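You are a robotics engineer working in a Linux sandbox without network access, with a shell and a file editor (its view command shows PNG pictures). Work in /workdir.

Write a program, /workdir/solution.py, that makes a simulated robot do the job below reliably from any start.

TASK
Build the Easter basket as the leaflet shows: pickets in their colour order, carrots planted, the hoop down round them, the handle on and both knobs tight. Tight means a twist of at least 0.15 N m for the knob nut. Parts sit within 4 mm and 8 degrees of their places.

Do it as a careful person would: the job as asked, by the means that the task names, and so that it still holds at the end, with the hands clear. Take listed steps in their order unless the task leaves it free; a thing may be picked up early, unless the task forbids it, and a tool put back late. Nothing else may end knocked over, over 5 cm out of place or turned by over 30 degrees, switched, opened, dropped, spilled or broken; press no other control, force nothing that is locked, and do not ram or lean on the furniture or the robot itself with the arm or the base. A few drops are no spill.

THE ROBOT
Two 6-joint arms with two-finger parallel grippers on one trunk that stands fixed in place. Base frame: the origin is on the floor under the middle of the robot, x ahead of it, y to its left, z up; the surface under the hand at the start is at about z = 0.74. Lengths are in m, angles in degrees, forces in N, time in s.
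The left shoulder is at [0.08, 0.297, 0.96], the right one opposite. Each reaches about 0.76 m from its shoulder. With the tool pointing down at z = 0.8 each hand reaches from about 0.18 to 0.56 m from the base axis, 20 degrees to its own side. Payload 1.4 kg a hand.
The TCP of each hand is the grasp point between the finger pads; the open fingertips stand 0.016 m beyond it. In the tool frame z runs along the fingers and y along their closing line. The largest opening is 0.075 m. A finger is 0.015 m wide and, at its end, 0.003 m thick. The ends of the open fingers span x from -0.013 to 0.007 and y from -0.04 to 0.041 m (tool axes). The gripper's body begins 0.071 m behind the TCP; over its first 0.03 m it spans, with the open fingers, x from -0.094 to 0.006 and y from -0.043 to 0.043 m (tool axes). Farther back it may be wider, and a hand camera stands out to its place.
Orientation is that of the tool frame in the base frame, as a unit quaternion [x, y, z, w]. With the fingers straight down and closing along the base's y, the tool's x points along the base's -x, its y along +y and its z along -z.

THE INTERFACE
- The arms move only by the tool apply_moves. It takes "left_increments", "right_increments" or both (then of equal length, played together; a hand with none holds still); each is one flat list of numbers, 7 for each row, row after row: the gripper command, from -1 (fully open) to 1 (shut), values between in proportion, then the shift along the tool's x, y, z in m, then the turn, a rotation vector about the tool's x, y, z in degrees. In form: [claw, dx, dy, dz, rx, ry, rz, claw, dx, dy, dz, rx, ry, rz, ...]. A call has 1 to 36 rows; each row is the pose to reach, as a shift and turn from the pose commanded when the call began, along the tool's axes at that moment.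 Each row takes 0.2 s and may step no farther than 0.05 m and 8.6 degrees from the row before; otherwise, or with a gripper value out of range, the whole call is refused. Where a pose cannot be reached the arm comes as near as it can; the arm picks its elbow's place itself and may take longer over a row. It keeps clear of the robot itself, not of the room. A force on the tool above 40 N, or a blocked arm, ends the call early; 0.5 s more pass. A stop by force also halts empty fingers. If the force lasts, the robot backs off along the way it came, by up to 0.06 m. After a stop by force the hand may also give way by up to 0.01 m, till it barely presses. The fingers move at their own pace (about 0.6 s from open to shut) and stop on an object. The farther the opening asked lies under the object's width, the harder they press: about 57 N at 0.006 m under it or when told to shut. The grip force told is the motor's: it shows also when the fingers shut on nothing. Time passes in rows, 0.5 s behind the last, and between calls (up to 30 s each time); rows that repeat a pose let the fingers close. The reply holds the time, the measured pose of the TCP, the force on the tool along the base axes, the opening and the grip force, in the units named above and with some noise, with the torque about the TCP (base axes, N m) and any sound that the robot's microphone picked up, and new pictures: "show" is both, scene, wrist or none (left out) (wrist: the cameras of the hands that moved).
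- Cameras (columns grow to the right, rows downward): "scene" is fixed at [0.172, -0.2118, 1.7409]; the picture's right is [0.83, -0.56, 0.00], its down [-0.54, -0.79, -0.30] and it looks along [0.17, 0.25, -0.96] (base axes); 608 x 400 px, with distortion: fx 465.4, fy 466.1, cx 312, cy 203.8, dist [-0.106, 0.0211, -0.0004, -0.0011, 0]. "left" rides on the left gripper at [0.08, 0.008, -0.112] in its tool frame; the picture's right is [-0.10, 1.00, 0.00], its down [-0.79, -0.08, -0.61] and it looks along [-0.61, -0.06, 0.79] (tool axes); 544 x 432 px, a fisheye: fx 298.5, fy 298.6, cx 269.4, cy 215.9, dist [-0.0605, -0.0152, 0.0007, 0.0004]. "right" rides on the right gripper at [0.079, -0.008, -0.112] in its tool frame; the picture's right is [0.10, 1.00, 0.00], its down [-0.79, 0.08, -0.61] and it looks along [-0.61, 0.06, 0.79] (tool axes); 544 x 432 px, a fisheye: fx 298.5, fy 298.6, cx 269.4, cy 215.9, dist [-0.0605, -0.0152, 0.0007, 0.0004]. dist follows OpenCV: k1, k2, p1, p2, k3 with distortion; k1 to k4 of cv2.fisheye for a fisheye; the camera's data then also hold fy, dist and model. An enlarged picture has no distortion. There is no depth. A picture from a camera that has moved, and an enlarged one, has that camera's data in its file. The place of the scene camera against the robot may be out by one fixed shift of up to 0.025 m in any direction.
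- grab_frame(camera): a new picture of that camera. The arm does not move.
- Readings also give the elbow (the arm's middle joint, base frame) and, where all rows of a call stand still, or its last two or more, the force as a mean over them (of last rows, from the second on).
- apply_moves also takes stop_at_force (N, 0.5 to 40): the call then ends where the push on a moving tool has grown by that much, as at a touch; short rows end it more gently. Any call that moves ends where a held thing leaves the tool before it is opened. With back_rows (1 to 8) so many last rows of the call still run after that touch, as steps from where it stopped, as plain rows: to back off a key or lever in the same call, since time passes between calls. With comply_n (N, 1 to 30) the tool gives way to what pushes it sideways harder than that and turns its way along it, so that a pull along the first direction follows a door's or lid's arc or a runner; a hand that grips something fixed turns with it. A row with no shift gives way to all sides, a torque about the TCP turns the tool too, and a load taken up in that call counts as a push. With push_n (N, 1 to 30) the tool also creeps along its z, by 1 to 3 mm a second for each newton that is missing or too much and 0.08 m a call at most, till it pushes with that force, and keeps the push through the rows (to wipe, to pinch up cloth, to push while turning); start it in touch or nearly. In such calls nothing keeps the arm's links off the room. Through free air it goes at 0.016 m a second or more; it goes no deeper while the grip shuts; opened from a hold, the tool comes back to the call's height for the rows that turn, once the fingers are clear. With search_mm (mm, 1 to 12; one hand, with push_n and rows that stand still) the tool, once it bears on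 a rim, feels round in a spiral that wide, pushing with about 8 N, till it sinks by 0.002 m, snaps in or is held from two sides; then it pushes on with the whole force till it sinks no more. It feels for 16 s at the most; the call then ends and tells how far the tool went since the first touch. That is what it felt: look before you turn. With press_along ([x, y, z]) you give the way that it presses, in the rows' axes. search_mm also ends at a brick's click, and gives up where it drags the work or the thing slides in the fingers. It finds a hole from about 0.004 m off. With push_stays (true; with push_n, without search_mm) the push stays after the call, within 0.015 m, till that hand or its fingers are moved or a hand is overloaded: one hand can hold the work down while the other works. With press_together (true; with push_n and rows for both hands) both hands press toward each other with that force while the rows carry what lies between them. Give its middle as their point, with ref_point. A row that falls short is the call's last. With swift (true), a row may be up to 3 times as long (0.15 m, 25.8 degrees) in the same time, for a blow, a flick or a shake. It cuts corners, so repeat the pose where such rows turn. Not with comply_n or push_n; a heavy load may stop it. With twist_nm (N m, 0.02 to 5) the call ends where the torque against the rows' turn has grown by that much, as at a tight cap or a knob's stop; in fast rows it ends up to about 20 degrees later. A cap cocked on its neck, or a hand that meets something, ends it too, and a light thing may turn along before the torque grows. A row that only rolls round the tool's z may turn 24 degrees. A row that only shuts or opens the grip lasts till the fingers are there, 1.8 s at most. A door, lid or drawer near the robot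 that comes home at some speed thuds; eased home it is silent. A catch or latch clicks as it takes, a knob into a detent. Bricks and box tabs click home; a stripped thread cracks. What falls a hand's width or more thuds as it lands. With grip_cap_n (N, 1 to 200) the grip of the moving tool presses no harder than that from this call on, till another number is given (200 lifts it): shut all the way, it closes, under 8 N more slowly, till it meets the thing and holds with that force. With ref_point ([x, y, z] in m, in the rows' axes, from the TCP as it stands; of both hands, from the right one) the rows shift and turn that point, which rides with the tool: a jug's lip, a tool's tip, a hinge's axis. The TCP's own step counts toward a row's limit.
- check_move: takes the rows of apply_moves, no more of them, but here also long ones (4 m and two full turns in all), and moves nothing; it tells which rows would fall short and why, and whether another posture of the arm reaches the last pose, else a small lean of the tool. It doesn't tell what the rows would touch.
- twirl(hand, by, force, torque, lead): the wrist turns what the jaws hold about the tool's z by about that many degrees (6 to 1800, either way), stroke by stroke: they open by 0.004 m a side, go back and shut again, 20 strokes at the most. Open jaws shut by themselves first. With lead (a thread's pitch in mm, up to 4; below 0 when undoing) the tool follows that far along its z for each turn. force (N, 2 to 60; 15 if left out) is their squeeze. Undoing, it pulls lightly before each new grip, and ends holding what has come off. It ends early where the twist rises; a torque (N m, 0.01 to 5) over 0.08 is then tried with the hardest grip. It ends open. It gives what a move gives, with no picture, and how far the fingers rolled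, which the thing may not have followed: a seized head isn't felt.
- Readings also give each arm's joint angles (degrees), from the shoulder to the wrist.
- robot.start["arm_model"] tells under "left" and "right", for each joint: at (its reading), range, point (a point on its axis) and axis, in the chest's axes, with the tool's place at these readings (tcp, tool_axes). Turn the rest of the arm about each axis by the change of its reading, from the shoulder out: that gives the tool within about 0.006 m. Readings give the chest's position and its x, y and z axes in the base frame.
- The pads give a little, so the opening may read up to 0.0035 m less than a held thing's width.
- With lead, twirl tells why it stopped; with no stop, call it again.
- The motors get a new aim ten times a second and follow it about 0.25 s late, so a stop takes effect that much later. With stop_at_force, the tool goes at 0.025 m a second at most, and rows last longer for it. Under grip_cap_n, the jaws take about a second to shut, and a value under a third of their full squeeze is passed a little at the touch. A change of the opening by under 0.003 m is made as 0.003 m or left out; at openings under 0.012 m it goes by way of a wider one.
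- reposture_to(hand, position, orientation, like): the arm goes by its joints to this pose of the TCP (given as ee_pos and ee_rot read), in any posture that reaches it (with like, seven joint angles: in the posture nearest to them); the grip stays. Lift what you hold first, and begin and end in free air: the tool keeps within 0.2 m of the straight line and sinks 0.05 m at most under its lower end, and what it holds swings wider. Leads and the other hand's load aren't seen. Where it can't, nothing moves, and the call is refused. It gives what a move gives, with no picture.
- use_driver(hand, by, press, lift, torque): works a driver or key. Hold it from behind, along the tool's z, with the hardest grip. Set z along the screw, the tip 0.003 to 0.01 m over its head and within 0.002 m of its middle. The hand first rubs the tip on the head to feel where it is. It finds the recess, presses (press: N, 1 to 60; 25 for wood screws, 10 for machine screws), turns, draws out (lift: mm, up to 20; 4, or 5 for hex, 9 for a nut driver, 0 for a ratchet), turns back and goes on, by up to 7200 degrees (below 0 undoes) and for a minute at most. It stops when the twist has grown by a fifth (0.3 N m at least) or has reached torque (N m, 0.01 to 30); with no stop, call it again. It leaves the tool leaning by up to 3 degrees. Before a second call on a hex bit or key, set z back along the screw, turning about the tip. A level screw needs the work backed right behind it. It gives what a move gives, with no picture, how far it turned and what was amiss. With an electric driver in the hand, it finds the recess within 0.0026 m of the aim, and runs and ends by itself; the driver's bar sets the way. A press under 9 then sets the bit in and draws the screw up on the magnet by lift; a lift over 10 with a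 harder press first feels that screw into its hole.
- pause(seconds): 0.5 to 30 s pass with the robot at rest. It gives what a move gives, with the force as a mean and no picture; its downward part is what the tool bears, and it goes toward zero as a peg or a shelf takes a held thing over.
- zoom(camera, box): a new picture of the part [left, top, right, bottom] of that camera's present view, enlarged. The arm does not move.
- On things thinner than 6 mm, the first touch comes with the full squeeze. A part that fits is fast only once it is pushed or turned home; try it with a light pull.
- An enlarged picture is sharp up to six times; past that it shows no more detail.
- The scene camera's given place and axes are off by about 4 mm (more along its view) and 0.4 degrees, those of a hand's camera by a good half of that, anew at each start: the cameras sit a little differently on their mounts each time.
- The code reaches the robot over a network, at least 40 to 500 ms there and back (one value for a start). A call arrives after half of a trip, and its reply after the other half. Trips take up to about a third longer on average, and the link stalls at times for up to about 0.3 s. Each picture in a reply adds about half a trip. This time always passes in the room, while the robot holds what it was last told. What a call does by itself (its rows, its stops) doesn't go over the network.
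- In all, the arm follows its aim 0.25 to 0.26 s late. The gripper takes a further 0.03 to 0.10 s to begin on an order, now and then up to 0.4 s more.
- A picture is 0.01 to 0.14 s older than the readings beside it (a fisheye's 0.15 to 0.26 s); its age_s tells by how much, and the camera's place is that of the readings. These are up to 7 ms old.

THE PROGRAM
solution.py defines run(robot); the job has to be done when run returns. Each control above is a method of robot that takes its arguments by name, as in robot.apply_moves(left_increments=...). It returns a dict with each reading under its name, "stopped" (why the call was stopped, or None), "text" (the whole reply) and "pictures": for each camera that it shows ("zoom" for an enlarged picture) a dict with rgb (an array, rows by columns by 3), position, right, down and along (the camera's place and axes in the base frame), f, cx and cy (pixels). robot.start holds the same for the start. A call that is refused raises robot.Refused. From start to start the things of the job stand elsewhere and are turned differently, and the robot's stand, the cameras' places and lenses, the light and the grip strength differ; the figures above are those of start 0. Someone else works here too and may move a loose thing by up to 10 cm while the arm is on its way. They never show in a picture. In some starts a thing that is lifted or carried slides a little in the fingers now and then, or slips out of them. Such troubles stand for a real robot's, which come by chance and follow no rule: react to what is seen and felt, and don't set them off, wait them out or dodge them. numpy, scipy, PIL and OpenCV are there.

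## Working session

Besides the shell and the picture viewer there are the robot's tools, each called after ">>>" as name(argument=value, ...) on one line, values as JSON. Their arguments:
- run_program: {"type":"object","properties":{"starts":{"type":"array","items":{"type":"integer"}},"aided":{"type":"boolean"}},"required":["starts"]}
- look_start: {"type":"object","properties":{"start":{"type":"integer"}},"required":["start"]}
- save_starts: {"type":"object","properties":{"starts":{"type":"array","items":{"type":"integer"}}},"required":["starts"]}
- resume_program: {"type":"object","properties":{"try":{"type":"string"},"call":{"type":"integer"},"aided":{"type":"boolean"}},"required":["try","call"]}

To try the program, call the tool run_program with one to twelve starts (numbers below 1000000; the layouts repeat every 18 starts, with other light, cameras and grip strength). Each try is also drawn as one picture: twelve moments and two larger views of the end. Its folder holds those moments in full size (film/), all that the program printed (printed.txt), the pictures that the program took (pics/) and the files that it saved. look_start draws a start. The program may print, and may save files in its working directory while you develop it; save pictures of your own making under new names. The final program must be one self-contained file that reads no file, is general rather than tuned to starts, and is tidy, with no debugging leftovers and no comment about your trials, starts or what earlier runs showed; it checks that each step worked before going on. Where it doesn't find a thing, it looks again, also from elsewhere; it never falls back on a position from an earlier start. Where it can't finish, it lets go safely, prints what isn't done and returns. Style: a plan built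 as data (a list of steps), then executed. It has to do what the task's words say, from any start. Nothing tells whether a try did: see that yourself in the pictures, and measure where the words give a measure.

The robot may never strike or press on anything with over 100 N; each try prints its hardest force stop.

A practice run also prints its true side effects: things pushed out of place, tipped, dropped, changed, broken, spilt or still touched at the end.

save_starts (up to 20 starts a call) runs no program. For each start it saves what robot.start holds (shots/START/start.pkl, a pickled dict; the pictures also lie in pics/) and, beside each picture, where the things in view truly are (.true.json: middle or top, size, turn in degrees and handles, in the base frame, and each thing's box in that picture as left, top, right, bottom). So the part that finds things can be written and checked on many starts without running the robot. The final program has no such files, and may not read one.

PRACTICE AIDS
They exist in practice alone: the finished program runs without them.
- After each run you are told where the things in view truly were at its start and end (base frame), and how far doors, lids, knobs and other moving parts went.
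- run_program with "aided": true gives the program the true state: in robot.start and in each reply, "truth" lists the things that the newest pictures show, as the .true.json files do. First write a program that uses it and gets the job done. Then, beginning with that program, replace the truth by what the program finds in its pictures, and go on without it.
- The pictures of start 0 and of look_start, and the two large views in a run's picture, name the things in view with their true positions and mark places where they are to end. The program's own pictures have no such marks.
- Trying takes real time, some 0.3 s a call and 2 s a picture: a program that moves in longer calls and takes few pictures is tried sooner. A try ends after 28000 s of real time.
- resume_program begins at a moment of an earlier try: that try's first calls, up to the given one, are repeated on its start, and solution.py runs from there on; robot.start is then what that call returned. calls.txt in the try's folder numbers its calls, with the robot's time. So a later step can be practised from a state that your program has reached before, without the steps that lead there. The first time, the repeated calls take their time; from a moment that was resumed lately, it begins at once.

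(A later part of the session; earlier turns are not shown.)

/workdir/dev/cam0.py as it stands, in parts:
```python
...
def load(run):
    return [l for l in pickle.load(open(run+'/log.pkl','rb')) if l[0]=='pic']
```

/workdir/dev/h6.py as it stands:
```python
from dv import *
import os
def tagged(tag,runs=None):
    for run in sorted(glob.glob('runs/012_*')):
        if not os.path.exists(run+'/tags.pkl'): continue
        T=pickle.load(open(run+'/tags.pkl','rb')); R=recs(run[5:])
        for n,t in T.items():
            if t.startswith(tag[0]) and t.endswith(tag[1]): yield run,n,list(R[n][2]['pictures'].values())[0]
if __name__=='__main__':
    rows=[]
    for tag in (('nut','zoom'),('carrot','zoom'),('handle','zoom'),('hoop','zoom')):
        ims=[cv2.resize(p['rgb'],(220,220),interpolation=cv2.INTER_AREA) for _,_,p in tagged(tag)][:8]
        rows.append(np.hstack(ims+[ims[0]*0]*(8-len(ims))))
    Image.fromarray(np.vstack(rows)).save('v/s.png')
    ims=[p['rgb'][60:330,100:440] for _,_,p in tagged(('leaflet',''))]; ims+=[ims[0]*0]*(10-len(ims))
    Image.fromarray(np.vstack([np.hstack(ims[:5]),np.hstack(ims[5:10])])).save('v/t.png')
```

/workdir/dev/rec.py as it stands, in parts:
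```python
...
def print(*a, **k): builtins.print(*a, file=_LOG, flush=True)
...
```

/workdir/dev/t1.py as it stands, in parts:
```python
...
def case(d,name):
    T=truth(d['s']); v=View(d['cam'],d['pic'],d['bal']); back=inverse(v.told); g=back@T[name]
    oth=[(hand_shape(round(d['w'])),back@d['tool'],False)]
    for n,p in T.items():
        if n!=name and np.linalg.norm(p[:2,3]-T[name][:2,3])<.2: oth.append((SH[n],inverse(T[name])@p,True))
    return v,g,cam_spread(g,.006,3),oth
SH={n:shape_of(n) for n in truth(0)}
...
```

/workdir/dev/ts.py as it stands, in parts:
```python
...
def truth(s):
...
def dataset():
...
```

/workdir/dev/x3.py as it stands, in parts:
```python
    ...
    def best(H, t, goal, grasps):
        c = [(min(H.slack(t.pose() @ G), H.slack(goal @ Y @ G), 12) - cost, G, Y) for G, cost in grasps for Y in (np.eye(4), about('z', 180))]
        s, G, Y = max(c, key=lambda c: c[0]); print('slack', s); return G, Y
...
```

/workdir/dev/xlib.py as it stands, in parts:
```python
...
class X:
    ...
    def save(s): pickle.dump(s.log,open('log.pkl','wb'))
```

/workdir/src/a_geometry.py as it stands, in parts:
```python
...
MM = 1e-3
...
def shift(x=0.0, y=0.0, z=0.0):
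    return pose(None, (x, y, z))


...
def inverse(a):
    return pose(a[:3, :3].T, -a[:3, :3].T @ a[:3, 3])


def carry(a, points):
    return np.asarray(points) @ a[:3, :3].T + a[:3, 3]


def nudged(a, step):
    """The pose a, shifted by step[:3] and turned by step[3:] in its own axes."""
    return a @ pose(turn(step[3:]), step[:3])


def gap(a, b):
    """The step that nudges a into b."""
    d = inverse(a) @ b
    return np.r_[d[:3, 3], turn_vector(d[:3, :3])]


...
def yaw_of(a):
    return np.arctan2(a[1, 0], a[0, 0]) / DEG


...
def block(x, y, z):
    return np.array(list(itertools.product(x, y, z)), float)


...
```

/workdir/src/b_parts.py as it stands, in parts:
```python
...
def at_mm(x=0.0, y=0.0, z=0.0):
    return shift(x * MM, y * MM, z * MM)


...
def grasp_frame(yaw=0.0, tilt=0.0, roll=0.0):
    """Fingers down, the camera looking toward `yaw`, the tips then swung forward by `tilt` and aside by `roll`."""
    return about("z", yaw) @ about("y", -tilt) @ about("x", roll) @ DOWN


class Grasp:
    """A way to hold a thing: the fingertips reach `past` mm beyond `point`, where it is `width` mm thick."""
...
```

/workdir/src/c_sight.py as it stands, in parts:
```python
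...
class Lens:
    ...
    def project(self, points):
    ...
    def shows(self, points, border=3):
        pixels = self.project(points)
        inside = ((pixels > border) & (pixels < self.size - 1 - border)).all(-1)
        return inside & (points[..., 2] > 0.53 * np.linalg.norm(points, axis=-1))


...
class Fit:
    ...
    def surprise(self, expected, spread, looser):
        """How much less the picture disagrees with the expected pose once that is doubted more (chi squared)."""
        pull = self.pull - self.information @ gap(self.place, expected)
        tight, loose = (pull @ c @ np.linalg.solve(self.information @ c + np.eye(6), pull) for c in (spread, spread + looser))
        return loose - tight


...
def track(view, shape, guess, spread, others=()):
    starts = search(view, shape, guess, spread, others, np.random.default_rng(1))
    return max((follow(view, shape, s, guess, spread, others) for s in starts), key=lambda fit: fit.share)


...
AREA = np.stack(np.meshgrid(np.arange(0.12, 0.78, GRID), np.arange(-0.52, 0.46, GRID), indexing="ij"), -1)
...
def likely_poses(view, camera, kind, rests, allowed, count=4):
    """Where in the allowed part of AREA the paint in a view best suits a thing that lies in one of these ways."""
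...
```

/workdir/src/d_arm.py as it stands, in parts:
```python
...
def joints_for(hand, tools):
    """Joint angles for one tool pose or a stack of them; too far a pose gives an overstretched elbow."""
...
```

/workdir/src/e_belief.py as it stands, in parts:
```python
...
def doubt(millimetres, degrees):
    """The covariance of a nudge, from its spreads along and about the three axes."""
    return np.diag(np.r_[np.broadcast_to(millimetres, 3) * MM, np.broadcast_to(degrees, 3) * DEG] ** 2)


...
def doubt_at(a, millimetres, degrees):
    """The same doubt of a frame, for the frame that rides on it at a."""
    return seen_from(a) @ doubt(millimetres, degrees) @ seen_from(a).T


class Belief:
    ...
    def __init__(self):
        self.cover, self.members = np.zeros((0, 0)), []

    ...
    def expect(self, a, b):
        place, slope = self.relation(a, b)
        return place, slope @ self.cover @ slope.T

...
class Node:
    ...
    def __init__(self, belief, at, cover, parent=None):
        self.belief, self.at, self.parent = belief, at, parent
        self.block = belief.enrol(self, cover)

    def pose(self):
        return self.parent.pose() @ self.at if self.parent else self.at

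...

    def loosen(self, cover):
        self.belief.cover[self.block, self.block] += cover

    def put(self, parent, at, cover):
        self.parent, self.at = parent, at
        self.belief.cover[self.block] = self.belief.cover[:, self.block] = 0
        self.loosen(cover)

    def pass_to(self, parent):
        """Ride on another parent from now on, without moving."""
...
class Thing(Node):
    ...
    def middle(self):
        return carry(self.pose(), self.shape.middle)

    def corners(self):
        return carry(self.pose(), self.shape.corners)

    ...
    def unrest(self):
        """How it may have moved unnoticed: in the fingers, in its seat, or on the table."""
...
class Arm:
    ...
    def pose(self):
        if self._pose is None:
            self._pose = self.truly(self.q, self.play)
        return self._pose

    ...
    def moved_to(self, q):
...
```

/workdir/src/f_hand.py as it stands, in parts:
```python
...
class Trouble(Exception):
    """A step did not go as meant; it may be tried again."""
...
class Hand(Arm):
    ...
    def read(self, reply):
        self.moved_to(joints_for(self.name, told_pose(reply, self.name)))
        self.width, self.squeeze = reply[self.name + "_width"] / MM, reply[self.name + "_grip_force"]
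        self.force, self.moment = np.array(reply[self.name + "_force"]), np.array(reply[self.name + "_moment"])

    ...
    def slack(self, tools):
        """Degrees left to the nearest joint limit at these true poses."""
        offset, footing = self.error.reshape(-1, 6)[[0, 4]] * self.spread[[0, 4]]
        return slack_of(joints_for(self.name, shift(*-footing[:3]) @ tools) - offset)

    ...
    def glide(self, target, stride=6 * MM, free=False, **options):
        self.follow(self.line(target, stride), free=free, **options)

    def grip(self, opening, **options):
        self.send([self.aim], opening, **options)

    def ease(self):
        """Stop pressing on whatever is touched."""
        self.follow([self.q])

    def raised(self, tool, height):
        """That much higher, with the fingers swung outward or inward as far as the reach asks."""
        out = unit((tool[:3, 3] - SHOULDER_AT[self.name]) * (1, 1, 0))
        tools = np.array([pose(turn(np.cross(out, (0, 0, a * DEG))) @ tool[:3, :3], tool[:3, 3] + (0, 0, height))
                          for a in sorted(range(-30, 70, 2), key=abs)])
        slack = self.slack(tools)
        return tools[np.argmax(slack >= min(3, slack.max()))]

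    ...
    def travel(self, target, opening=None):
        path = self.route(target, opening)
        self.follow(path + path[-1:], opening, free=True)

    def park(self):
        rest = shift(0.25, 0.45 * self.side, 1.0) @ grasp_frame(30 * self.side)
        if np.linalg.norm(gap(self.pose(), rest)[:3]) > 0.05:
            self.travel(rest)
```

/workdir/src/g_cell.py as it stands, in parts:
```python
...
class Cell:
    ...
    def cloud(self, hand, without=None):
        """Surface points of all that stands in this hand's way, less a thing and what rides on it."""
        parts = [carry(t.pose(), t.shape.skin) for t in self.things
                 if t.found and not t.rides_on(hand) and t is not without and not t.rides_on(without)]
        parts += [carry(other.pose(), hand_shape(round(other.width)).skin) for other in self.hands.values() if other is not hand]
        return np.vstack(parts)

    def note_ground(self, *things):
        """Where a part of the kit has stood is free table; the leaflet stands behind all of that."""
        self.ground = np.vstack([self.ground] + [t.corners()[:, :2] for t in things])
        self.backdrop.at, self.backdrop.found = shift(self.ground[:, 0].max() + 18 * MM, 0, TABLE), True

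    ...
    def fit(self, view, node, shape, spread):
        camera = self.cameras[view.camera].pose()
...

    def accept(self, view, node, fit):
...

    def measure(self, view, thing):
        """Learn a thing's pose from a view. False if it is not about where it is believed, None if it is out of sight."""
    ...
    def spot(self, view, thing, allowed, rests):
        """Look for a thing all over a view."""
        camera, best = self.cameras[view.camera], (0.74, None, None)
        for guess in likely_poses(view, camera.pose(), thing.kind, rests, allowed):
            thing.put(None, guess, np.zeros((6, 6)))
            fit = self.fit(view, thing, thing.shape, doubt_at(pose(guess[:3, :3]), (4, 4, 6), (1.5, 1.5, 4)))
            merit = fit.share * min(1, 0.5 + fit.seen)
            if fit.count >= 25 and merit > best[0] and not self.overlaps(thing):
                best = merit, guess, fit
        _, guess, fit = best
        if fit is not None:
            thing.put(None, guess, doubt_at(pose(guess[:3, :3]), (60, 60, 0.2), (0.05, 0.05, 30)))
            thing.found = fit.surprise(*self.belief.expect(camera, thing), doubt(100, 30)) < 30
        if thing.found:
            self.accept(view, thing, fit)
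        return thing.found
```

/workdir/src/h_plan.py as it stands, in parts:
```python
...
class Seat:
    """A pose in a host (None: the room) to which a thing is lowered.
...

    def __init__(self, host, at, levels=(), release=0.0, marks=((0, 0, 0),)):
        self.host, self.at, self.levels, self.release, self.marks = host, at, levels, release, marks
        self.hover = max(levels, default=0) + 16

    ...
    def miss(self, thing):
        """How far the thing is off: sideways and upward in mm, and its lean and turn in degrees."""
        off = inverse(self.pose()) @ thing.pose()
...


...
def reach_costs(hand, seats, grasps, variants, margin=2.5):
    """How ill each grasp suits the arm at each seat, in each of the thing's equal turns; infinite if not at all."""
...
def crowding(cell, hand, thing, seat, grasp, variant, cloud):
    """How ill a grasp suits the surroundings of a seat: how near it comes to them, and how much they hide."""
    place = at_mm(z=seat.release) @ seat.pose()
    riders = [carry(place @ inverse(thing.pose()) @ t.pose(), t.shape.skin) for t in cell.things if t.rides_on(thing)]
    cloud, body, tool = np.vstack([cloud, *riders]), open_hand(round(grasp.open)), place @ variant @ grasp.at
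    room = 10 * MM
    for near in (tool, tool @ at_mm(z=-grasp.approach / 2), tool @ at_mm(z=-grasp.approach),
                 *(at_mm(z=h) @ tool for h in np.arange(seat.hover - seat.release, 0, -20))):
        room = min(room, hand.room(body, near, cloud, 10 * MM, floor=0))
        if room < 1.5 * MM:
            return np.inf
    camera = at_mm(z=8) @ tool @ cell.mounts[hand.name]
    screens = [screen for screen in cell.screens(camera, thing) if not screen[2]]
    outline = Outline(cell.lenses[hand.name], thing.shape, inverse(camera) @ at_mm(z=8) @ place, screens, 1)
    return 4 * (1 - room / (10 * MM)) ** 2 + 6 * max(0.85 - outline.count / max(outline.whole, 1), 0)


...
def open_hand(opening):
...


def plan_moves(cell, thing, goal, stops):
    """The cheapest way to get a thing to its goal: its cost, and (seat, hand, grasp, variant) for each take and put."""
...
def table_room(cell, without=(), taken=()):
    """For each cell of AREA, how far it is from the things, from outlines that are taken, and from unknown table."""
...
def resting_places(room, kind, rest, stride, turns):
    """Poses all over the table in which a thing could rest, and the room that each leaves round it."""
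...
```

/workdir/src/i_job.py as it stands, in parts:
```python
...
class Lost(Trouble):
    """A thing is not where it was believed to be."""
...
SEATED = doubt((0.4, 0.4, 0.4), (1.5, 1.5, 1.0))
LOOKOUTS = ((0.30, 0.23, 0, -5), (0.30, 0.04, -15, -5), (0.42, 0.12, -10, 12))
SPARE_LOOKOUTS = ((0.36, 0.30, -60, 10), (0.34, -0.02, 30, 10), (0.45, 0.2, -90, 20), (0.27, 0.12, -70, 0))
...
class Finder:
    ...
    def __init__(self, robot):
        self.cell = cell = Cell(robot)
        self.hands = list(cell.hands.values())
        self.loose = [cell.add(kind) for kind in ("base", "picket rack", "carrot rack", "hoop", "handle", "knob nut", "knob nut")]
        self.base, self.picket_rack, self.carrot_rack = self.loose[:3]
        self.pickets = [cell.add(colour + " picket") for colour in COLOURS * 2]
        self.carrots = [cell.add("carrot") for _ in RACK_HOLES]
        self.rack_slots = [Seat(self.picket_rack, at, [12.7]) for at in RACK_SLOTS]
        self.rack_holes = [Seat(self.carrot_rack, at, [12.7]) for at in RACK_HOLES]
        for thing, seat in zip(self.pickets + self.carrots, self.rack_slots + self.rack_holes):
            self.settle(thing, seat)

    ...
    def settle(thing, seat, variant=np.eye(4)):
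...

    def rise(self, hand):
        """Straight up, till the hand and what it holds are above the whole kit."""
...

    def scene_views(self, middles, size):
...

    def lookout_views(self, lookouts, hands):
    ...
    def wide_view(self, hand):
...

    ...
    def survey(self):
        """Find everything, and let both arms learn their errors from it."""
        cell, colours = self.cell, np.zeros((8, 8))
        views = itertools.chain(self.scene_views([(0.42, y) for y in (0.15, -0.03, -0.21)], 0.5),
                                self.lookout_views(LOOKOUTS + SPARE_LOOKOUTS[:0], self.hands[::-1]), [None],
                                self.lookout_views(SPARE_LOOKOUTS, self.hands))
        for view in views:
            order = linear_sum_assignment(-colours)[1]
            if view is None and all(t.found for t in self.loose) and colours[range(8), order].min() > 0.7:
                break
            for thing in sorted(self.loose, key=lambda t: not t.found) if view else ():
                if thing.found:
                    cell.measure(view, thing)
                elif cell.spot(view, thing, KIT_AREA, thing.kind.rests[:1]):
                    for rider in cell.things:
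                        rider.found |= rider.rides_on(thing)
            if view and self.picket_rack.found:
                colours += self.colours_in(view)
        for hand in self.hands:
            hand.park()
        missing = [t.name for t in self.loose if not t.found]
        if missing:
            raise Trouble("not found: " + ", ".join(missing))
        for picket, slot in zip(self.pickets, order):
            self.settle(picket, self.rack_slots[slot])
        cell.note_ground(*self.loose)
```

>>> run_program(starts=[0,1])

```text
start 0: the program ran to its end; ended at 36 s after 19 calls; force stops 0; side effects: none; picture: runs/014_start0/film.png
truly, at the start (base frame, m): basket base middle [0.502, -0.021, 0.816], turned 167.0 degrees; pink picket middle [0.472, 0.298, 0.791], turned -92.0 degrees; yellow picket middle [0.426, 0.248, 0.791], turned -92.0 degrees; blue picket middle [0.384, 0.301, 0.791], turned -92.0 degrees; lilac picket middle [0.516, 0.297, 0.791], turned -92.0 degrees; lilac picket middle [0.47, 0.246, 0.791], turned -92.0 degrees; blue picket middle [0.428, 0.3, 0.791], turned -92.0 degrees; yellow picket middle [0.382, 0.249, 0.791], turned -92.0 degrees; pink picket middle [0.514, 0.245, 0.791], turned -92.0 degrees; felt carrot middle [0.264, 0.226, 0.798], turned -96.0 degrees; felt carrot middle [0.258, 0.171, 0.798], turned -96.0 degrees; felt carrot middle [0.253, 0.115, 0.798], turned -96.0 degrees; basket hoop middle [0.487, -0.214, 0.747], turned -142.0 degrees; basket handle middle [0.332, -0.064, 0.757], turned 73.0 degrees; knob nut middle [0.299, -0.285, 0.752], turned -61.0 degrees; knob nut middle [0.382, 0.107, 0.752], turned 103.0 degrees
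truly, at the end (base frame, m): basket base middle [0.502, -0.021, 0.816], turned 167.0 degrees; pink picket middle [0.472, 0.298, 0.791], turned -92.0 degrees; yellow picket middle [0.426, 0.248, 0.791], turned -92.0 degrees; blue picket middle [0.384, 0.301, 0.791], turned -92.0 degrees; lilac picket middle [0.516, 0.297, 0.791], turned -92.0 degrees; lilac picket middle [0.47, 0.246, 0.791], turned -92.0 degrees; blue picket middle [0.428, 0.3, 0.791], turned -92.0 degrees; yellow picket middle [0.382, 0.249, 0.791], turned -92.0 degrees; pink picket middle [0.514, 0.245, 0.791], turned -92.0 degrees; felt carrot middle [0.264, 0.226, 0.798], turned -96.0 degrees; felt carrot middle [0.258, 0.171, 0.798], turned -96.0 degrees; felt carrot middle [0.253, 0.115, 0.798], turned -96.0 degrees; basket hoop middle [0.487, -0.214, 0.747], turned -142.0 degrees; basket handle middle [0.332, -0.064, 0.757], turned 73.0 degrees; knob nut middle [0.299, -0.285, 0.752], turned -61.0 degrees; knob nut middle [0.382, 0.107, 0.752], turned 103.0 degrees
calls 19 real 26 busy 19 worst [('knob nut', np.float64(5.4)), ('handle', np.float64(4.1)), ('base', np.float64(4.0))]

start 1: the program ran to its end; ended at 33 s after 18 calls; force stops 0; side effects: none; picture: runs/014_start1/film.png
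truly, at the start (base frame, m): basket base middle [0.449, -0.079, 0.816], turned -141.0 degrees; pink picket middle [0.477, 0.19, 0.791], turned -95.0 degrees; yellow picket middle [0.428, 0.142, 0.791], turned -95.0 degrees; blue picket middle [0.389, 0.197, 0.791], turned -95.0 degrees; lilac picket middle [0.52, 0.186, 0.791], turned -95.0 degrees; lilac picket middle [0.472, 0.138, 0.791], turned -95.0 degrees; blue picket middle [0.433, 0.194, 0.791], turned -95.0 degrees; yellow picket middle [0.384, 0.146, 0.791], turned -95.0 degrees; pink picket middle [0.516, 0.134, 0.791], turned -95.0 degrees; felt carrot middle [0.269, 0.158, 0.798], turned -92.0 degrees; felt carrot middle [0.267, 0.102, 0.798], turned -92.0 degrees; felt carrot middle [0.264, 0.047, 0.798], turned -92.0 degrees; basket hoop middle [0.456, -0.267, 0.747], turned -11.0 degrees; basket handle middle [0.295, -0.088, 0.757], turned -88.0 degrees; knob nut middle [0.236, -0.224, 0.752], turned -138.0 degrees; knob nut middle [0.351, -0.377, 0.752], turned -172.0 degrees
truly, at the end (base frame, m): basket base middle [0.449, -0.079, 0.816], turned -141.0 degrees; pink picket middle [0.477, 0.19, 0.791], turned -95.0 degrees; yellow picket middle [0.428, 0.142, 0.791], turned -95.0 degrees; blue picket middle [0.389, 0.197, 0.791], turned -95.0 degrees; lilac picket middle [0.52, 0.186, 0.791], turned -95.0 degrees; lilac picket middle [0.472, 0.138, 0.791], turned -95.0 degrees; blue picket middle [0.433, 0.194, 0.791], turned -95.0 degrees; yellow picket middle [0.384, 0.146, 0.791], turned -95.0 degrees; pink picket middle [0.516, 0.134, 0.791], turned -95.0 degrees; felt carrot middle [0.269, 0.158, 0.798], turned -92.0 degrees; felt carrot middle [0.267, 0.102, 0.798], turned -92.0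 degrees; felt carrot middle [0.264, 0.047, 0.798], turned -92.0 degrees; basket hoop middle [0.456, -0.267, 0.747], turned -11.0 degrees; basket handle middle [0.295, -0.088, 0.757], turned -88.0 degrees; knob nut middle [0.236, -0.224, 0.752], turned -138.0 degrees; knob nut middle [0.351, -0.377, 0.752], turned -172.0 degrees
calls 18 real 28 busy 18 worst [('lilac picket', np.float64(9.6)), ('hoop', np.float64(9.2)), ('knob nut', np.float64(8.9))]
```

```bash
cd /workdir && python3 - <<'EOF'
s=open('src/g_cell.py').read()
s=s.replace("""        camera, best = self.cameras[view.camera], (0.74, None, None)
        for guess in likely_poses(view, camera.pose(), thing.kind, rests, allowed):
""","""        camera, best, before = self.cameras[view.camera], (0.74, None, None), thing.pose()
        for guess in likely_poses(view, camera.pose(), thing.kind, rests, allowed):
            guess = max(guess @ thing.kind.variants, key=lambda turned: (turned * before)[:3, :3].sum())
""")
s=s.replace("""            thing.found = fit.surprise(*self.belief.expect(camera, thing), doubt(100, 30)) < 30
        if thing.found:
            self.accept(view, thing, fit)
""","""            thing.found = fit.surprise(*self.belief.expect(camera, thing), doubt(100, 30)) < 30
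        if thing.found:
            self.accept(view, thing, fit)
        else:
            thing.put(None, before, np.zeros((6, 6)))
""")
open('src/g_cell.py','w').write(s)
s=open('src/h_plan.py').read()
s=s.replace("""    room = 10 * MM
    for near""","""    room = hand.room(open_hand(round(grasp.width)), tool, cloud, 10 * MM, floor=0)
    for near""")
open('src/h_plan.py','w').write(s)
s=open('src/e_belief.py').read()
s=s.replace('''    def loosen(self, cover):
        free''','''    def put(self, parent, at, cover):
        super().put(parent, at, cover)
        self.seat = None

    def loosen(self, cover):
        free''')
open('src/e_belief.py','w').write(s)
s=open('src/i_job.py').read()
s=s.replace("LOOKOUTS + SPARE_LOOKOUTS[:0]","LOOKOUTS")
s=s.replace("""        for thing, seat in zip(self.pickets + self.carrots, self.rack_slots + self.rack_holes):
""","""        self.goals = []
        for thing, seat in zip(self.pickets + self.carrots, self.rack_slots + self.rack_holes):
""")
s+='''
    def free_seats(self, thing):
        """The empty slots or holes that the thing would go into."""
        family = next((group for group in (self.pickets, self.carrots) if thing in group), [thing])
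        seats = self.rack_slots if thing in self.pickets else self.rack_holes if thing in self.carrots else []
        seats = seats + [goal for goal in self.goals if goal.kind in [t.kind for t in family]]
        return [seat for seat in seats if not any(t.seat is seat for t in self.cell.things if t is not thing)]

    def near_views(self, point):
        for hand in self.hands:
            if np.linalg.norm((hand.pose()[:3, 3] - point)[:2]) < 0.25:
                self.rise(hand)
                yield self.wide_view(hand)

    def in_a_seat(self, view, thing):
        before = thing.pose()
        for seat in self.free_seats(thing):
            self.settle(thing, seat)
            if seat.host.found and self.cell.measure(view, thing):
                thing.found = True
                return True
        thing.put(None, before, np.zeros((6, 6)))
        return False

    def locate(self, thing):
        """Find a thing again that is not where it was."""
        cell, last = self.cell, thing.middle()
        thing.put(None, thing.pose(), np.zeros((6, 6)))
        allowed = np.linalg.norm(AREA - last[:2], axis=-1) < 0.3
        hands = sorted(self.hands, key=lambda hand: -hand.side * last[1])
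        for view in itertools.chain(self.near_views(last), self.scene_views([last], 0.36),
                                    self.lookout_views(LOOKOUTS + SPARE_LOOKOUTS, hands)):
            self.measure_all(view)
            if cell.spot(view, thing, allowed, thing.kind.rests) or self.in_a_seat(view, thing):
                if thing in self.loose:
                    cell.note_ground(thing)
                return
        raise Trouble(f"the {thing.name} is nowhere to be seen")

    def measure_all(self, view, first=()):
        """Measure these things and then all that stand on the table; returns what came of the first."""
        seen = [self.cell.measure(view, thing) for thing in first]
        for thing in self.loose:
            if thing.found and thing.parent is None and thing not in first:
                self.cell.measure(view, thing)
        return seen

    def look(self, hand, *things, marks=None):
        """Measure things with a hand's camera, enlarged on the marks if there are any. Raises if one is gone."""
        things, seen = [thing for thing in things if thing], [None]
        if marks is not None:
            view = self.cell.view(hand.name, marks)
            seen = [self.cell.measure(view, thing) for thing in things]
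        if marks is None or False in seen:
            seen = self.measure_all(self.wide_view(hand), things)
        if False in seen:
            raise Lost(things[seen.index(False)])
        return all(seen)
'''
open('src/i_job.py','w').write(s)
s=open('src/h_plan.py').read()
s=s.replace("""    def __init__(self, host, at, levels=(), release=0.0, marks=((0, 0, 0),)):
        self.host, self.at, self.levels, self.release, self.marks = host, at, levels, release, marks
""","""    def __init__(self, host, at, levels=(), release=0.0, marks=((0, 0, 10),), kind=None):
        self.host, self.at, self.levels, self.release, self.marks, self.kind = host, at, levels, release, marks, kind
""")
open('src/h_plan.py','w').write(s)
EOF
cat > src/j_hands.py <<'EOF'


class Handler(Finder):
    """Takes things and puts them into their seats."""

    TRIES = ((0, 0), (0, 0), (0.7, 0), (-0.7, 0), (0, 0.7), (0, -0.7), (1, 1), (-1, -1), (1, -1), (-1, 1))

    def take(self, hand, thing, grasp, variant):
        def tool(back):
            return thing.pose() @ variant @ grasp.at @ at_mm(z=-back)

        def aside():
            return np.linalg.norm(gap(tool(0), hand.pose())[:2])

        host, small = thing.parent, thing.shape.size < 0.12
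        hand.travel(tool(grasp.approach), grasp.open)
        self.look(hand, host, thing)
        if aside() > 3 * MM:
            hand.glide(tool(grasp.approach), free=True)
            self.look(hand, host, thing)
        try:
            for back in (18, 0):
                hand.glide(tool(back), 4 * MM, free=back > 0)
                self.look(hand, host, thing, marks=thing.corners() if small else None)
            if aside() > 1.2 * MM:
                hand.glide(tool(0), 2 * MM)
            hand.grip(grasp.shut)
            if not -4.5 < hand.width - grasp.width < 3 + 4 * grasp.rough or hand.squeeze < 2:
                raise Trouble(f"the fingers missed the {thing.name}")
        except Trouble:
            self.let_go(hand, grasp)
            raise
        self.hold(hand, thing, grasp, variant)

    def hold(self, hand, thing, grasp, variant):
        """The fingers have closed and centred the thing between them; lift it clear."""
        depth, host, nominal = thing.depth(), thing.parent, inverse(variant @ grasp.at)
        x, _, z, _, swung, _ = gap(variant @ grasp.at, inverse(thing.pose()) @ hand.pose())
        at = inverse(nudged(variant @ grasp.at, np.array([x, 0, z, 0, swung, 0]))) if not grasp.rough else nominal
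        thing.put(hand, at, doubt_at(at, (1, 0.2, 1), (4, 3, 2) if grasp.rough else (0.3, 1.5, 0.4)))
        hand.grasp = grasp
        if host:
            self.jostle(host)
        hand.glide(at_mm(z=depth + 14) @ hand.pose(), 3 * MM)
        self.look(hand, host, thing, marks=thing.corners() if thing.shape.size < 0.12 else None)

    @staticmethod
    def jostle(thing):
        """A touch may have shifted what the thing stands on."""
        while thing.parent:
            thing = thing.parent
        thing.loosen(doubt_at(pose(thing.at[:3, :3]), (0.7, 0.7, 0), (0, 0, 0.4)))

    def let_go(self, hand, grasp):
        """Open, and draw the fingers back the way they came."""
        hand.ease()
        hand.grip(grasp.open)
        hand.glide(hand.raised(hand.pose() @ at_mm(z=-grasp.approach), 0), 5 * MM)

    def lower(self, hand, thing, seat, variant):
        """Bring a held thing over its seat and down past every edge on the way."""
        def tool(height, aside=(0, 0)):
            return at_mm(*aside, height) @ seat.pose() @ variant @ inverse(thing.at)

        hand.travel(tool(seat.hover))
        self.look(hand, seat.host, thing)
        for level in seat.levels:
            for aside in self.TRIES:
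                hand.glide(tool(level + 7), 3 * MM, free=level == seat.levels[0] and seat.miss(thing)[1] > level + 7)
                for mark in seat.marks:
                    around = carry(at_mm(z=level) @ seat.pose(), np.array(mark) * MM) + block((-25, 25), (-25, 25), (-12, 25)) * MM
                    self.look(hand, seat.host, thing, marks=around)
                hand.glide(tool(level + 3.5, aside), 1.5 * MM)
                hand.glide(tool(level - 8, aside), 1.5 * MM)
                self.jostle(seat.host)
                if seat.miss(thing)[1] < level - 3.5:
                    break
                thing.loosen(thing.unrest() / 25)
            else:
                hand.glide(tool(seat.hover), 3 * MM)
                raise Trouble(f"the {thing.name} does not go down")
        hand.glide(tool(seat.release - 3 * (seat.release == 0)), 2 * MM)

    def place(self, hand, thing, seat, variant):
        self.lower(hand, thing, seat, variant)
        if seat.host:
            self.settle(thing, seat, variant)
        else:
            thing.put(None, seat.at @ variant, doubt_at(pose((seat.at @ variant)[:3, :3]), (3, 3, 0.2), (0.05, 0.05, 2)))
        self.let_go(hand, hand.grasp)
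        self.look(hand, seat.host, thing)

    def stops(self, thing, goal):
        """Where the thing might be put down on its way, to be taken anew."""
        seats = [seat for seat in self.free_seats(thing) if seat is not goal and seat is not thing.seat]
        if thing is self.base:
            return []
        room, rng = table_room(self.cell, [thing]), np.random.default_rng(0)
        for rest in thing.kind.rests[thing in self.pickets + self.carrots:]:
            poses, left = resting_places(room, thing.kind, rest, 5, range(0, 360, 30))
            seats += [Seat(None, at) for at in rng.permutation(poses[left > 18 * MM])[:60]]
        return seats

    def moves_for(self, thing, goal):
        cost, moves = plan_moves(self.cell, thing, goal, [])
        return (cost, moves) if cost < 10 + 6 * bool(thing.parent in self.hands) else plan_moves(self.cell, thing, goal, self.stops(thing, goal))

    def bring(self, thing, goal, finish):
        """Take the thing and carry it to its goal, by way of stops if need be; `finish` puts it there."""
        for _ in range(8):
            moves = self.moves_for(thing, goal)[1]
            if not moves:
                raise Trouble(f"no way to bring the {thing.name}")
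            seat, hand, grasp, variant = moves[thing.parent in self.hands]
            for other in self.hands:
                if other is not hand:
                    other.park()
            if thing.parent is not hand:
                self.take(hand, thing, grasp, variant)
            elif seat is goal:
                return finish(hand, thing, seat, variant)
            else:
                self.place(hand, thing, seat, variant)
        raise Trouble(f"the {thing.name} does not get to its place")
EOF
cat > dev/y2.py <<'EOF'
import types
def fake(s):
    """a Handler on a start's readings, with things at their true places"""
    r = types.SimpleNamespace(start=pickle.load(open(f'/workdir/shots/{s}/start.pkl', 'rb')))
    from ts import truth
    f = JOB(r); T = truth(s)
    for t, n in zip(f.loose, ('base', 'rack', 'crack', 'hoop', 'handle', 'nut0', 'nut1')): t.put(None, T[n], doubt(1, 1))
    for t in f.cell.things[2:]: t.found = True
    todo = list(f.pickets)
    for seat, c in zip(f.rack_slots, ("yellow", "blue", "yellow", "blue", "lilac", "pink", "pink", "lilac")):
        p = next(p for p in todo if p.name.startswith(c)); todo.remove(p); f.settle(p, seat)
    f.cell.note_ground(*f.loose)
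    for h in f.hands: h.moved_to(joints_for(h.name, shift(0.25, 0.45 * h.side, 1.0) @ grasp_frame(30 * h.side)))
    return f
EOF
cat > dev/t6.py <<'EOF'
from dv import *
exec(open('dev/y2.py').read()); JOB=Handler
for s in range(18):
    f=fake(s); t=time.time(); out=[]
    for th in f.pickets+f.carrots+f.loose[:1]+f.loose[3:]:
        seat=Seat(None,th.pose(),[th.depth()]); best=(np.inf,)
        for h in f.hands:
            c=reach_costs(h,[seat],th.kind.grasps,th.kind.variants)[0]; cl=f.cell.cloud(h,th); n=0
            for i in np.argsort(c,axis=None):
                g,v=np.unravel_index(i,c.shape)
                if c[g,v]>=best[0]: break
                G=th.kind.grasps[g]; x=c[g,v]+crowding(f.cell,h,th,seat,G,th.kind.variants[v],cl)+3*G.rough
                if x<best[0]: best=(x,h.name[0],G.rough)
        out.append('%s%.1f%s'%(best[1],best[0],'r'*best[2]) if len(best)>1 else '--')
    print(s,' '.join(out[:8]),'|',' '.join(out[8:11]),'|',' '.join(out[11:]),'%.0fs'%(time.time()-t))
EOF
timeout 500 python3 dev/t6.py
```

```text
0 l0.2 l0.2 l0.2 l0.2 l0.2 l0.2 l0.2 l0.2 | l0.6 l0.6 l0.6 | r0.6 r0.0 r0.0 r0.0 l0.0 3s
1 l0.2 l0.4 l0.1 l0.4 l0.4 l0.4 l0.1 l0.3 | l0.7 l0.7 l0.7 | r0.2 r0.0 r0.0 r0.0 r0.0 2s
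2 l0.2 l0.4 l0.1 l0.9 l1.3 l0.5 l0.1 l0.7 | l3.8 l3.8 l1.7 | r0.4 r0.0 r4.4r r1.0 r0.1 5s
3 l0.2 l0.4 l0.1 l0.5 l0.6 l0.6 l0.1 l0.3 | r0.6 l0.7 l0.7 | r0.4 r0.0 l5.6r r0.1 r1.3 4s
4 l1.6 l0.2 l0.2 l1.8 l6.1r l0.3 l0.2 l6.1r | l0.7 l0.7 l0.7 | l0.7 r0.0 l0.0 r1.8 l0.0 2s
5 l0.1 l0.4 l0.1 l0.4 l0.4 l0.4 l0.1 l0.2 | l0.7 l1.1 l0.7 | l0.2 r0.0 l4.5r l0.0 r0.0 3s
6 l0.3 l0.4 l0.1 l0.6 l5.1 l0.4 l0.2 l5.4r | l0.7 l0.7 l0.7 | r0.7 r0.0 r0.0 r0.0 r0.0 3s
7 l0.2 l0.4 l0.1 l0.5 l0.5 l0.4 l0.1 l0.3 | l0.7 l0.7 r0.6 | l0.3 r0.0 r0.0 r0.0 r0.0 2s
8 l0.2 l0.3 l0.1 l0.3 l1.4 l0.3 l0.2 l1.2 | l0.7 l0.7 l0.7 | r0.7 r0.0 r0.0 l0.0 r0.0 2s
9 l5.7r l0.3 l0.2 l5.9r l6.9r l1.0 l0.7 l6.7r | l0.7 l0.7 l0.7 | l0.8 r0.3 r0.0 r0.0 r0.0 2s
10 l5.9r l0.2 l0.3 l5.6r l6.7r l0.6 l0.9 l7.0r | l0.7 l0.7 l0.7 | l0.7 r0.6 l0.0 r0.0 r0.0 2s
11 l0.3 l0.4 l0.1 l0.9 l3.3 l0.5 l0.2 l1.6 | l0.7 l0.7 l0.7 | l0.7 r0.0 r0.0 r1.2 l0.0 2s
12 l0.3 r0.2 l0.1 r1.2 l1.9 l0.6 l0.2 l1.1 | l0.7 l0.7 r0.7 | r0.4 r0.0 r0.0 r0.0 r0.0 3s
13 l0.1 l0.3 l0.1 l0.2 l0.2 l0.3 l0.1 l0.2 | l0.7 l1.1 l0.7 | l0.7 r0.0 -- l0.0 r0.0 2s
14 l0.2 l0.2 l0.2 l0.2 l0.2 l0.2 l0.2 l0.2 | l0.7 l0.7 l0.7 | l0.4 r0.0 r0.0 r1.5 l0.0 3s
15 l0.2 l0.4 l0.1 l0.6 l1.3 l0.5 l0.2 l1.0 | l0.7 l0.7 l0.7 | r0.4 r0.0 r0.3 r0.0 r0.0 3s
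16 l2.7 l0.5 l0.2 l4.6 l7.0r l0.8 l0.5 l6.6r | l0.7 l0.7 l0.7 | l1.1 r0.4 l0.0 r0.0 r0.0 2s
17 l1.0 l0.2 l0.3 l0.8 l5.7r l0.2 l0.3 l5.9r | l0.7 l0.7 l0.7 | l0.4 r0.2 l0.0 r0.0 r2.0 2s
```

```bash
cd /workdir && cat > dev/t7.py <<'EOF'
from dv import *
exec(open('dev/y2.py').read()); JOB=Handler
for s in (13,2,3,5):
    f=fake(s); th=f.loose[4]; print(s,th.pose()[:3,3],yaw_of(th.pose()))
    if s!=13: continue
    for h in f.hands:
        cl=f.cell.cloud(h,th)
        for v in th.kind.variants:
            for roll in (-45,-30,-20,20,30,45):
                row=[]
                for t in (-20,-10,0,15,30,45):
                    T=th.pose()@v@Grasp((0,0,31.5),grasp_frame(0,t,roll),9,18).at
                    row.append('%4.0f/%4.0f'%(min(h.slack(T),h.slack(T@at_mm(z=-40))),h.room(open_hand(32),T,cl)/MM))
                if any(float(r.split('/')[1])>-8 for r in row): print(h.name,round(yaw_of(th.pose()@v)),roll,row)
EOF
timeout 500 python3 dev/t7.py
```

```text
13 [ 0.191 -0.047  0.74 ] -83.0
left -83 -45 [' -27/  -1', ' -15/  -1', '   2/  -2', '  20/  -1', '  34/  -2', '  28/  -2']
left -83 -30 [' -22/  -2', '   3/  -2', '  19/  -2', '  39/  -1', '  47/  -1', '  38/  -1']
left -83 -20 [' -11/  -2', '  11/  -3', '  27/  -4', '  48/  -5', '  54/  -7', '  38/  -8']
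left 97 20 [' -31/  -9', ' -33/  -8', ' -36/  -8', ' -40/  -7', ' -45/  -8', ' -49/  -5']
left 97 30 [' -23/  -4', ' -26/  -3', ' -30/  -4', ' -35/  -2', ' -41/  -2', ' -46/  -2']
left 97 45 ['  -8/  -2', ' -14/  -1', ' -19/  -0', ' -27/  -2', ' -34/  -1', ' -44/  -1']
right -83 -45 ['  19/  -1', '  11/  -1', '   3/  -2', ' -10/  -1', ' -21/  -2', ' -32/  -2']
right -83 -30 ['   9/  -2', '   1/  -2', '  -6/  -2', ' -16/  -1', ' -26/  -1', ' -36/  -1']
right -83 -20 ['   1/  -2', '  -5/  -3', ' -11/  -4', ' -20/  -5', ' -30/  -7', ' -39/  -8']
right 97 20 ['  11/  -9', '  22/  -8', '  31/  -8', '  43/  -7', '  45/  -8', '  36/  -5']
right 97 30 ['   3/  -4', '  13/  -3', '  21/  -4', '  32/  -2', '  40/  -2', '  35/  -2']
right 97 45 [' -11/  -2', '  -3/  -1', '   4/  -0', '  12/  -2', '  16/  -1', '  16/  -1']
2 [ 0.216 -0.133  0.74 ] 66.0
3 [0.208 0.219 0.74 ] -89.0
5 [ 0.216 -0.117  0.74 ] 104.0
```

```bash
cd /workdir && cat > dev/t8.py <<'EOF'
from t1 import *
ims=[]
for d in dataset():
    if (d['s'],d['n']) in ((21,5),(19,5),(36,3)):
        v,g,sp,oth=case(d,'crack'); f=track(v,SH['crack'],g,sp,oth); W=f.place@inverse(truth(d['s'])['crack'])
        im=np.clip(v.rgb*1.8,0,255).astype(np.uint8)
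        for z,c in ((.885,(255,0,0)),(.85,(0,255,0)),(.80,(0,0,255)),(.76,(255,255,0))):
            P=carry(W,np.c_[np.full(40,.178),np.linspace(-.5,.5,40),np.full(40,z)])
            for p in v.project(P[v.shows(P)]): cv2.circle(im,tuple(p.round().astype(int).tolist()),1,c,-1)
        ims.append(im); print(inverse(W)[:3,3])
Image.fromarray(np.hstack(ims)).save('v/s.png')
EOF
timeout 500 python3 dev/t8.py; cat dev/x5.py | head -20; cat runs/013_start0/log.txt | head -30 | cut -c1-200
```

```text
import re
def run(robot):
    cell = Cell(robot); h = cell.hands['right']; cell.hands['left'].cell.things = []
    L = cell.hands['left']; L.follow([joints_for('left', blend(L.pose(), PARK['left'], k / 6)) for k in range(1, 7)])
    out = []; rng = np.random.default_rng(0)
    while len(out) < 330:
        y, z, yaw, tilt = rng.uniform(-.42, .12), rng.choice((.755, .78, .83, .88, .95)), rng.uniform(-100, 120), rng.choice((-30, -15, 0, 0, 10, 20, 40))
        xs = np.arange(.36, .1, -.01); T = np.array([shift(x, y, z) @ grasp_frame(yaw, tilt) for x in xs]); ok = slack_of('right', T) > 0
        if not ok[:8].all(): continue
        n = len(xs) if ok.all() else ok.argmin()
        rows = []
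        for P in (shift(z=.97 - z) @ T[0] if z < .9 else T[0], T[0], T[n - 1]):
            g = gap(h.aim, P); rows += [-.2, *g[:3], *g[3:] / DEG]
        r = robot.check_move(right_increments=[float(v) for v in rows])
        out.append((y, z, yaw, tilt, xs[n - 1], r['text']))
    pickle.dump(out, open('probe.pkl', 'wb'))Traceback (most recent call last):
  File "/workdir/dev/t8.py", line 1, in <module>
    from t1 import *
  File "/workdir/dev/t1.py", line 8, in <module>
    SH={n:shape_of(n) for n in truth(0)}
          ~~~~~~~~^^^
  File "/workdir/dev/ts.py", line 17, in shape_of
    return {'base':base_shape,'hoop':hoop_shape,'handle':handle_shape,'nut':nut_shape,'carrot':carrot_shape,'rack':lambda:rack_shape(170,100),'crack':lambda:rack_shape(160,48,18)}.get(k,lambda:picket_shape(k))()
           ~~~~~~~~~~~~~~~~~~~~~~~~~~~~~~~~~~~~~~~~~~~~~~~~~~~~~~~~~~~~~~~~~~~~~~~~~~~~~~~~~~~~~~~~~~~~~~~~~~~~~~~~~~~~~~~~~~~~~~~~~~~~~~~~~~~~~~~~~~~~~~~~~~~~~~~~~~~~~~~~~~~~~~~~~~~~~~~~~~~~~~~~~~~~~~~~~~~~~~^^
  File "/workdir/dev/ts.py", line 17, in <lambda>
    return {'base':base_shape,'hoop':hoop_shape,'handle':handle_shape,'nut':nut_shape,'carrot':carrot_shape,'rack':lambda:rack_shape(170,100),'crack':lambda:rack_shape(160,48,18)}.get(k,lambda:picket_shape(k))()
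                                                                                                                                                             ~~~~~~~~~~^^^^^^^^^^^
TypeError: rack_shape() takes 2 positional arguments but 3 were given
```

View /workdir/v/s.png

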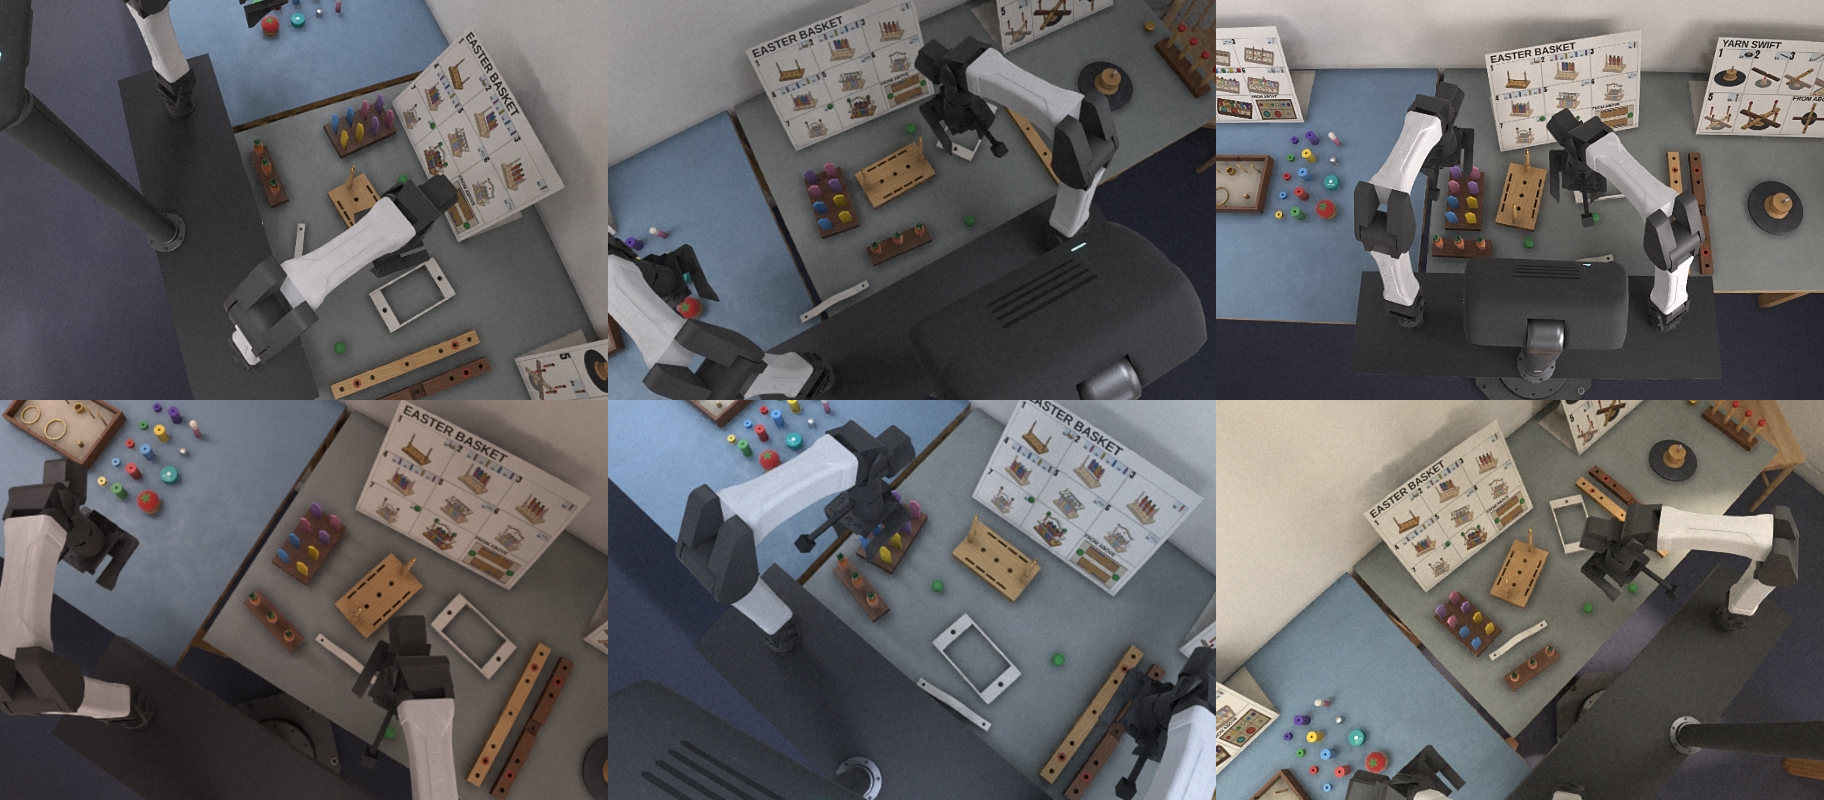

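```bash
cd /workdir && sed -i 's/rack_shape(160,48,18)/rack_shape(160,48)/' dev/ts.py && rm v/s.png && timeout 500 python3 dev/t8.py && python3 - <<'EOF'
import pickle
P=pickle.load(open('runs/013_start0/probe.pkl','rb'))
print([p[5] for p in P if 'every' not in p[5]][3])
EOF
```

```text
[0.235  0.0892 1.0902]
[0.2155 0.0688 1.0895]
[0.2374 0.2414 1.0933]
right hand would fall short: row 1, 2, 3 (row 1: joint 4 at its end (1 is at the shoulder); short by 0.061 m and 14.0 degrees; no clear posture reaches the last pose from here)
```

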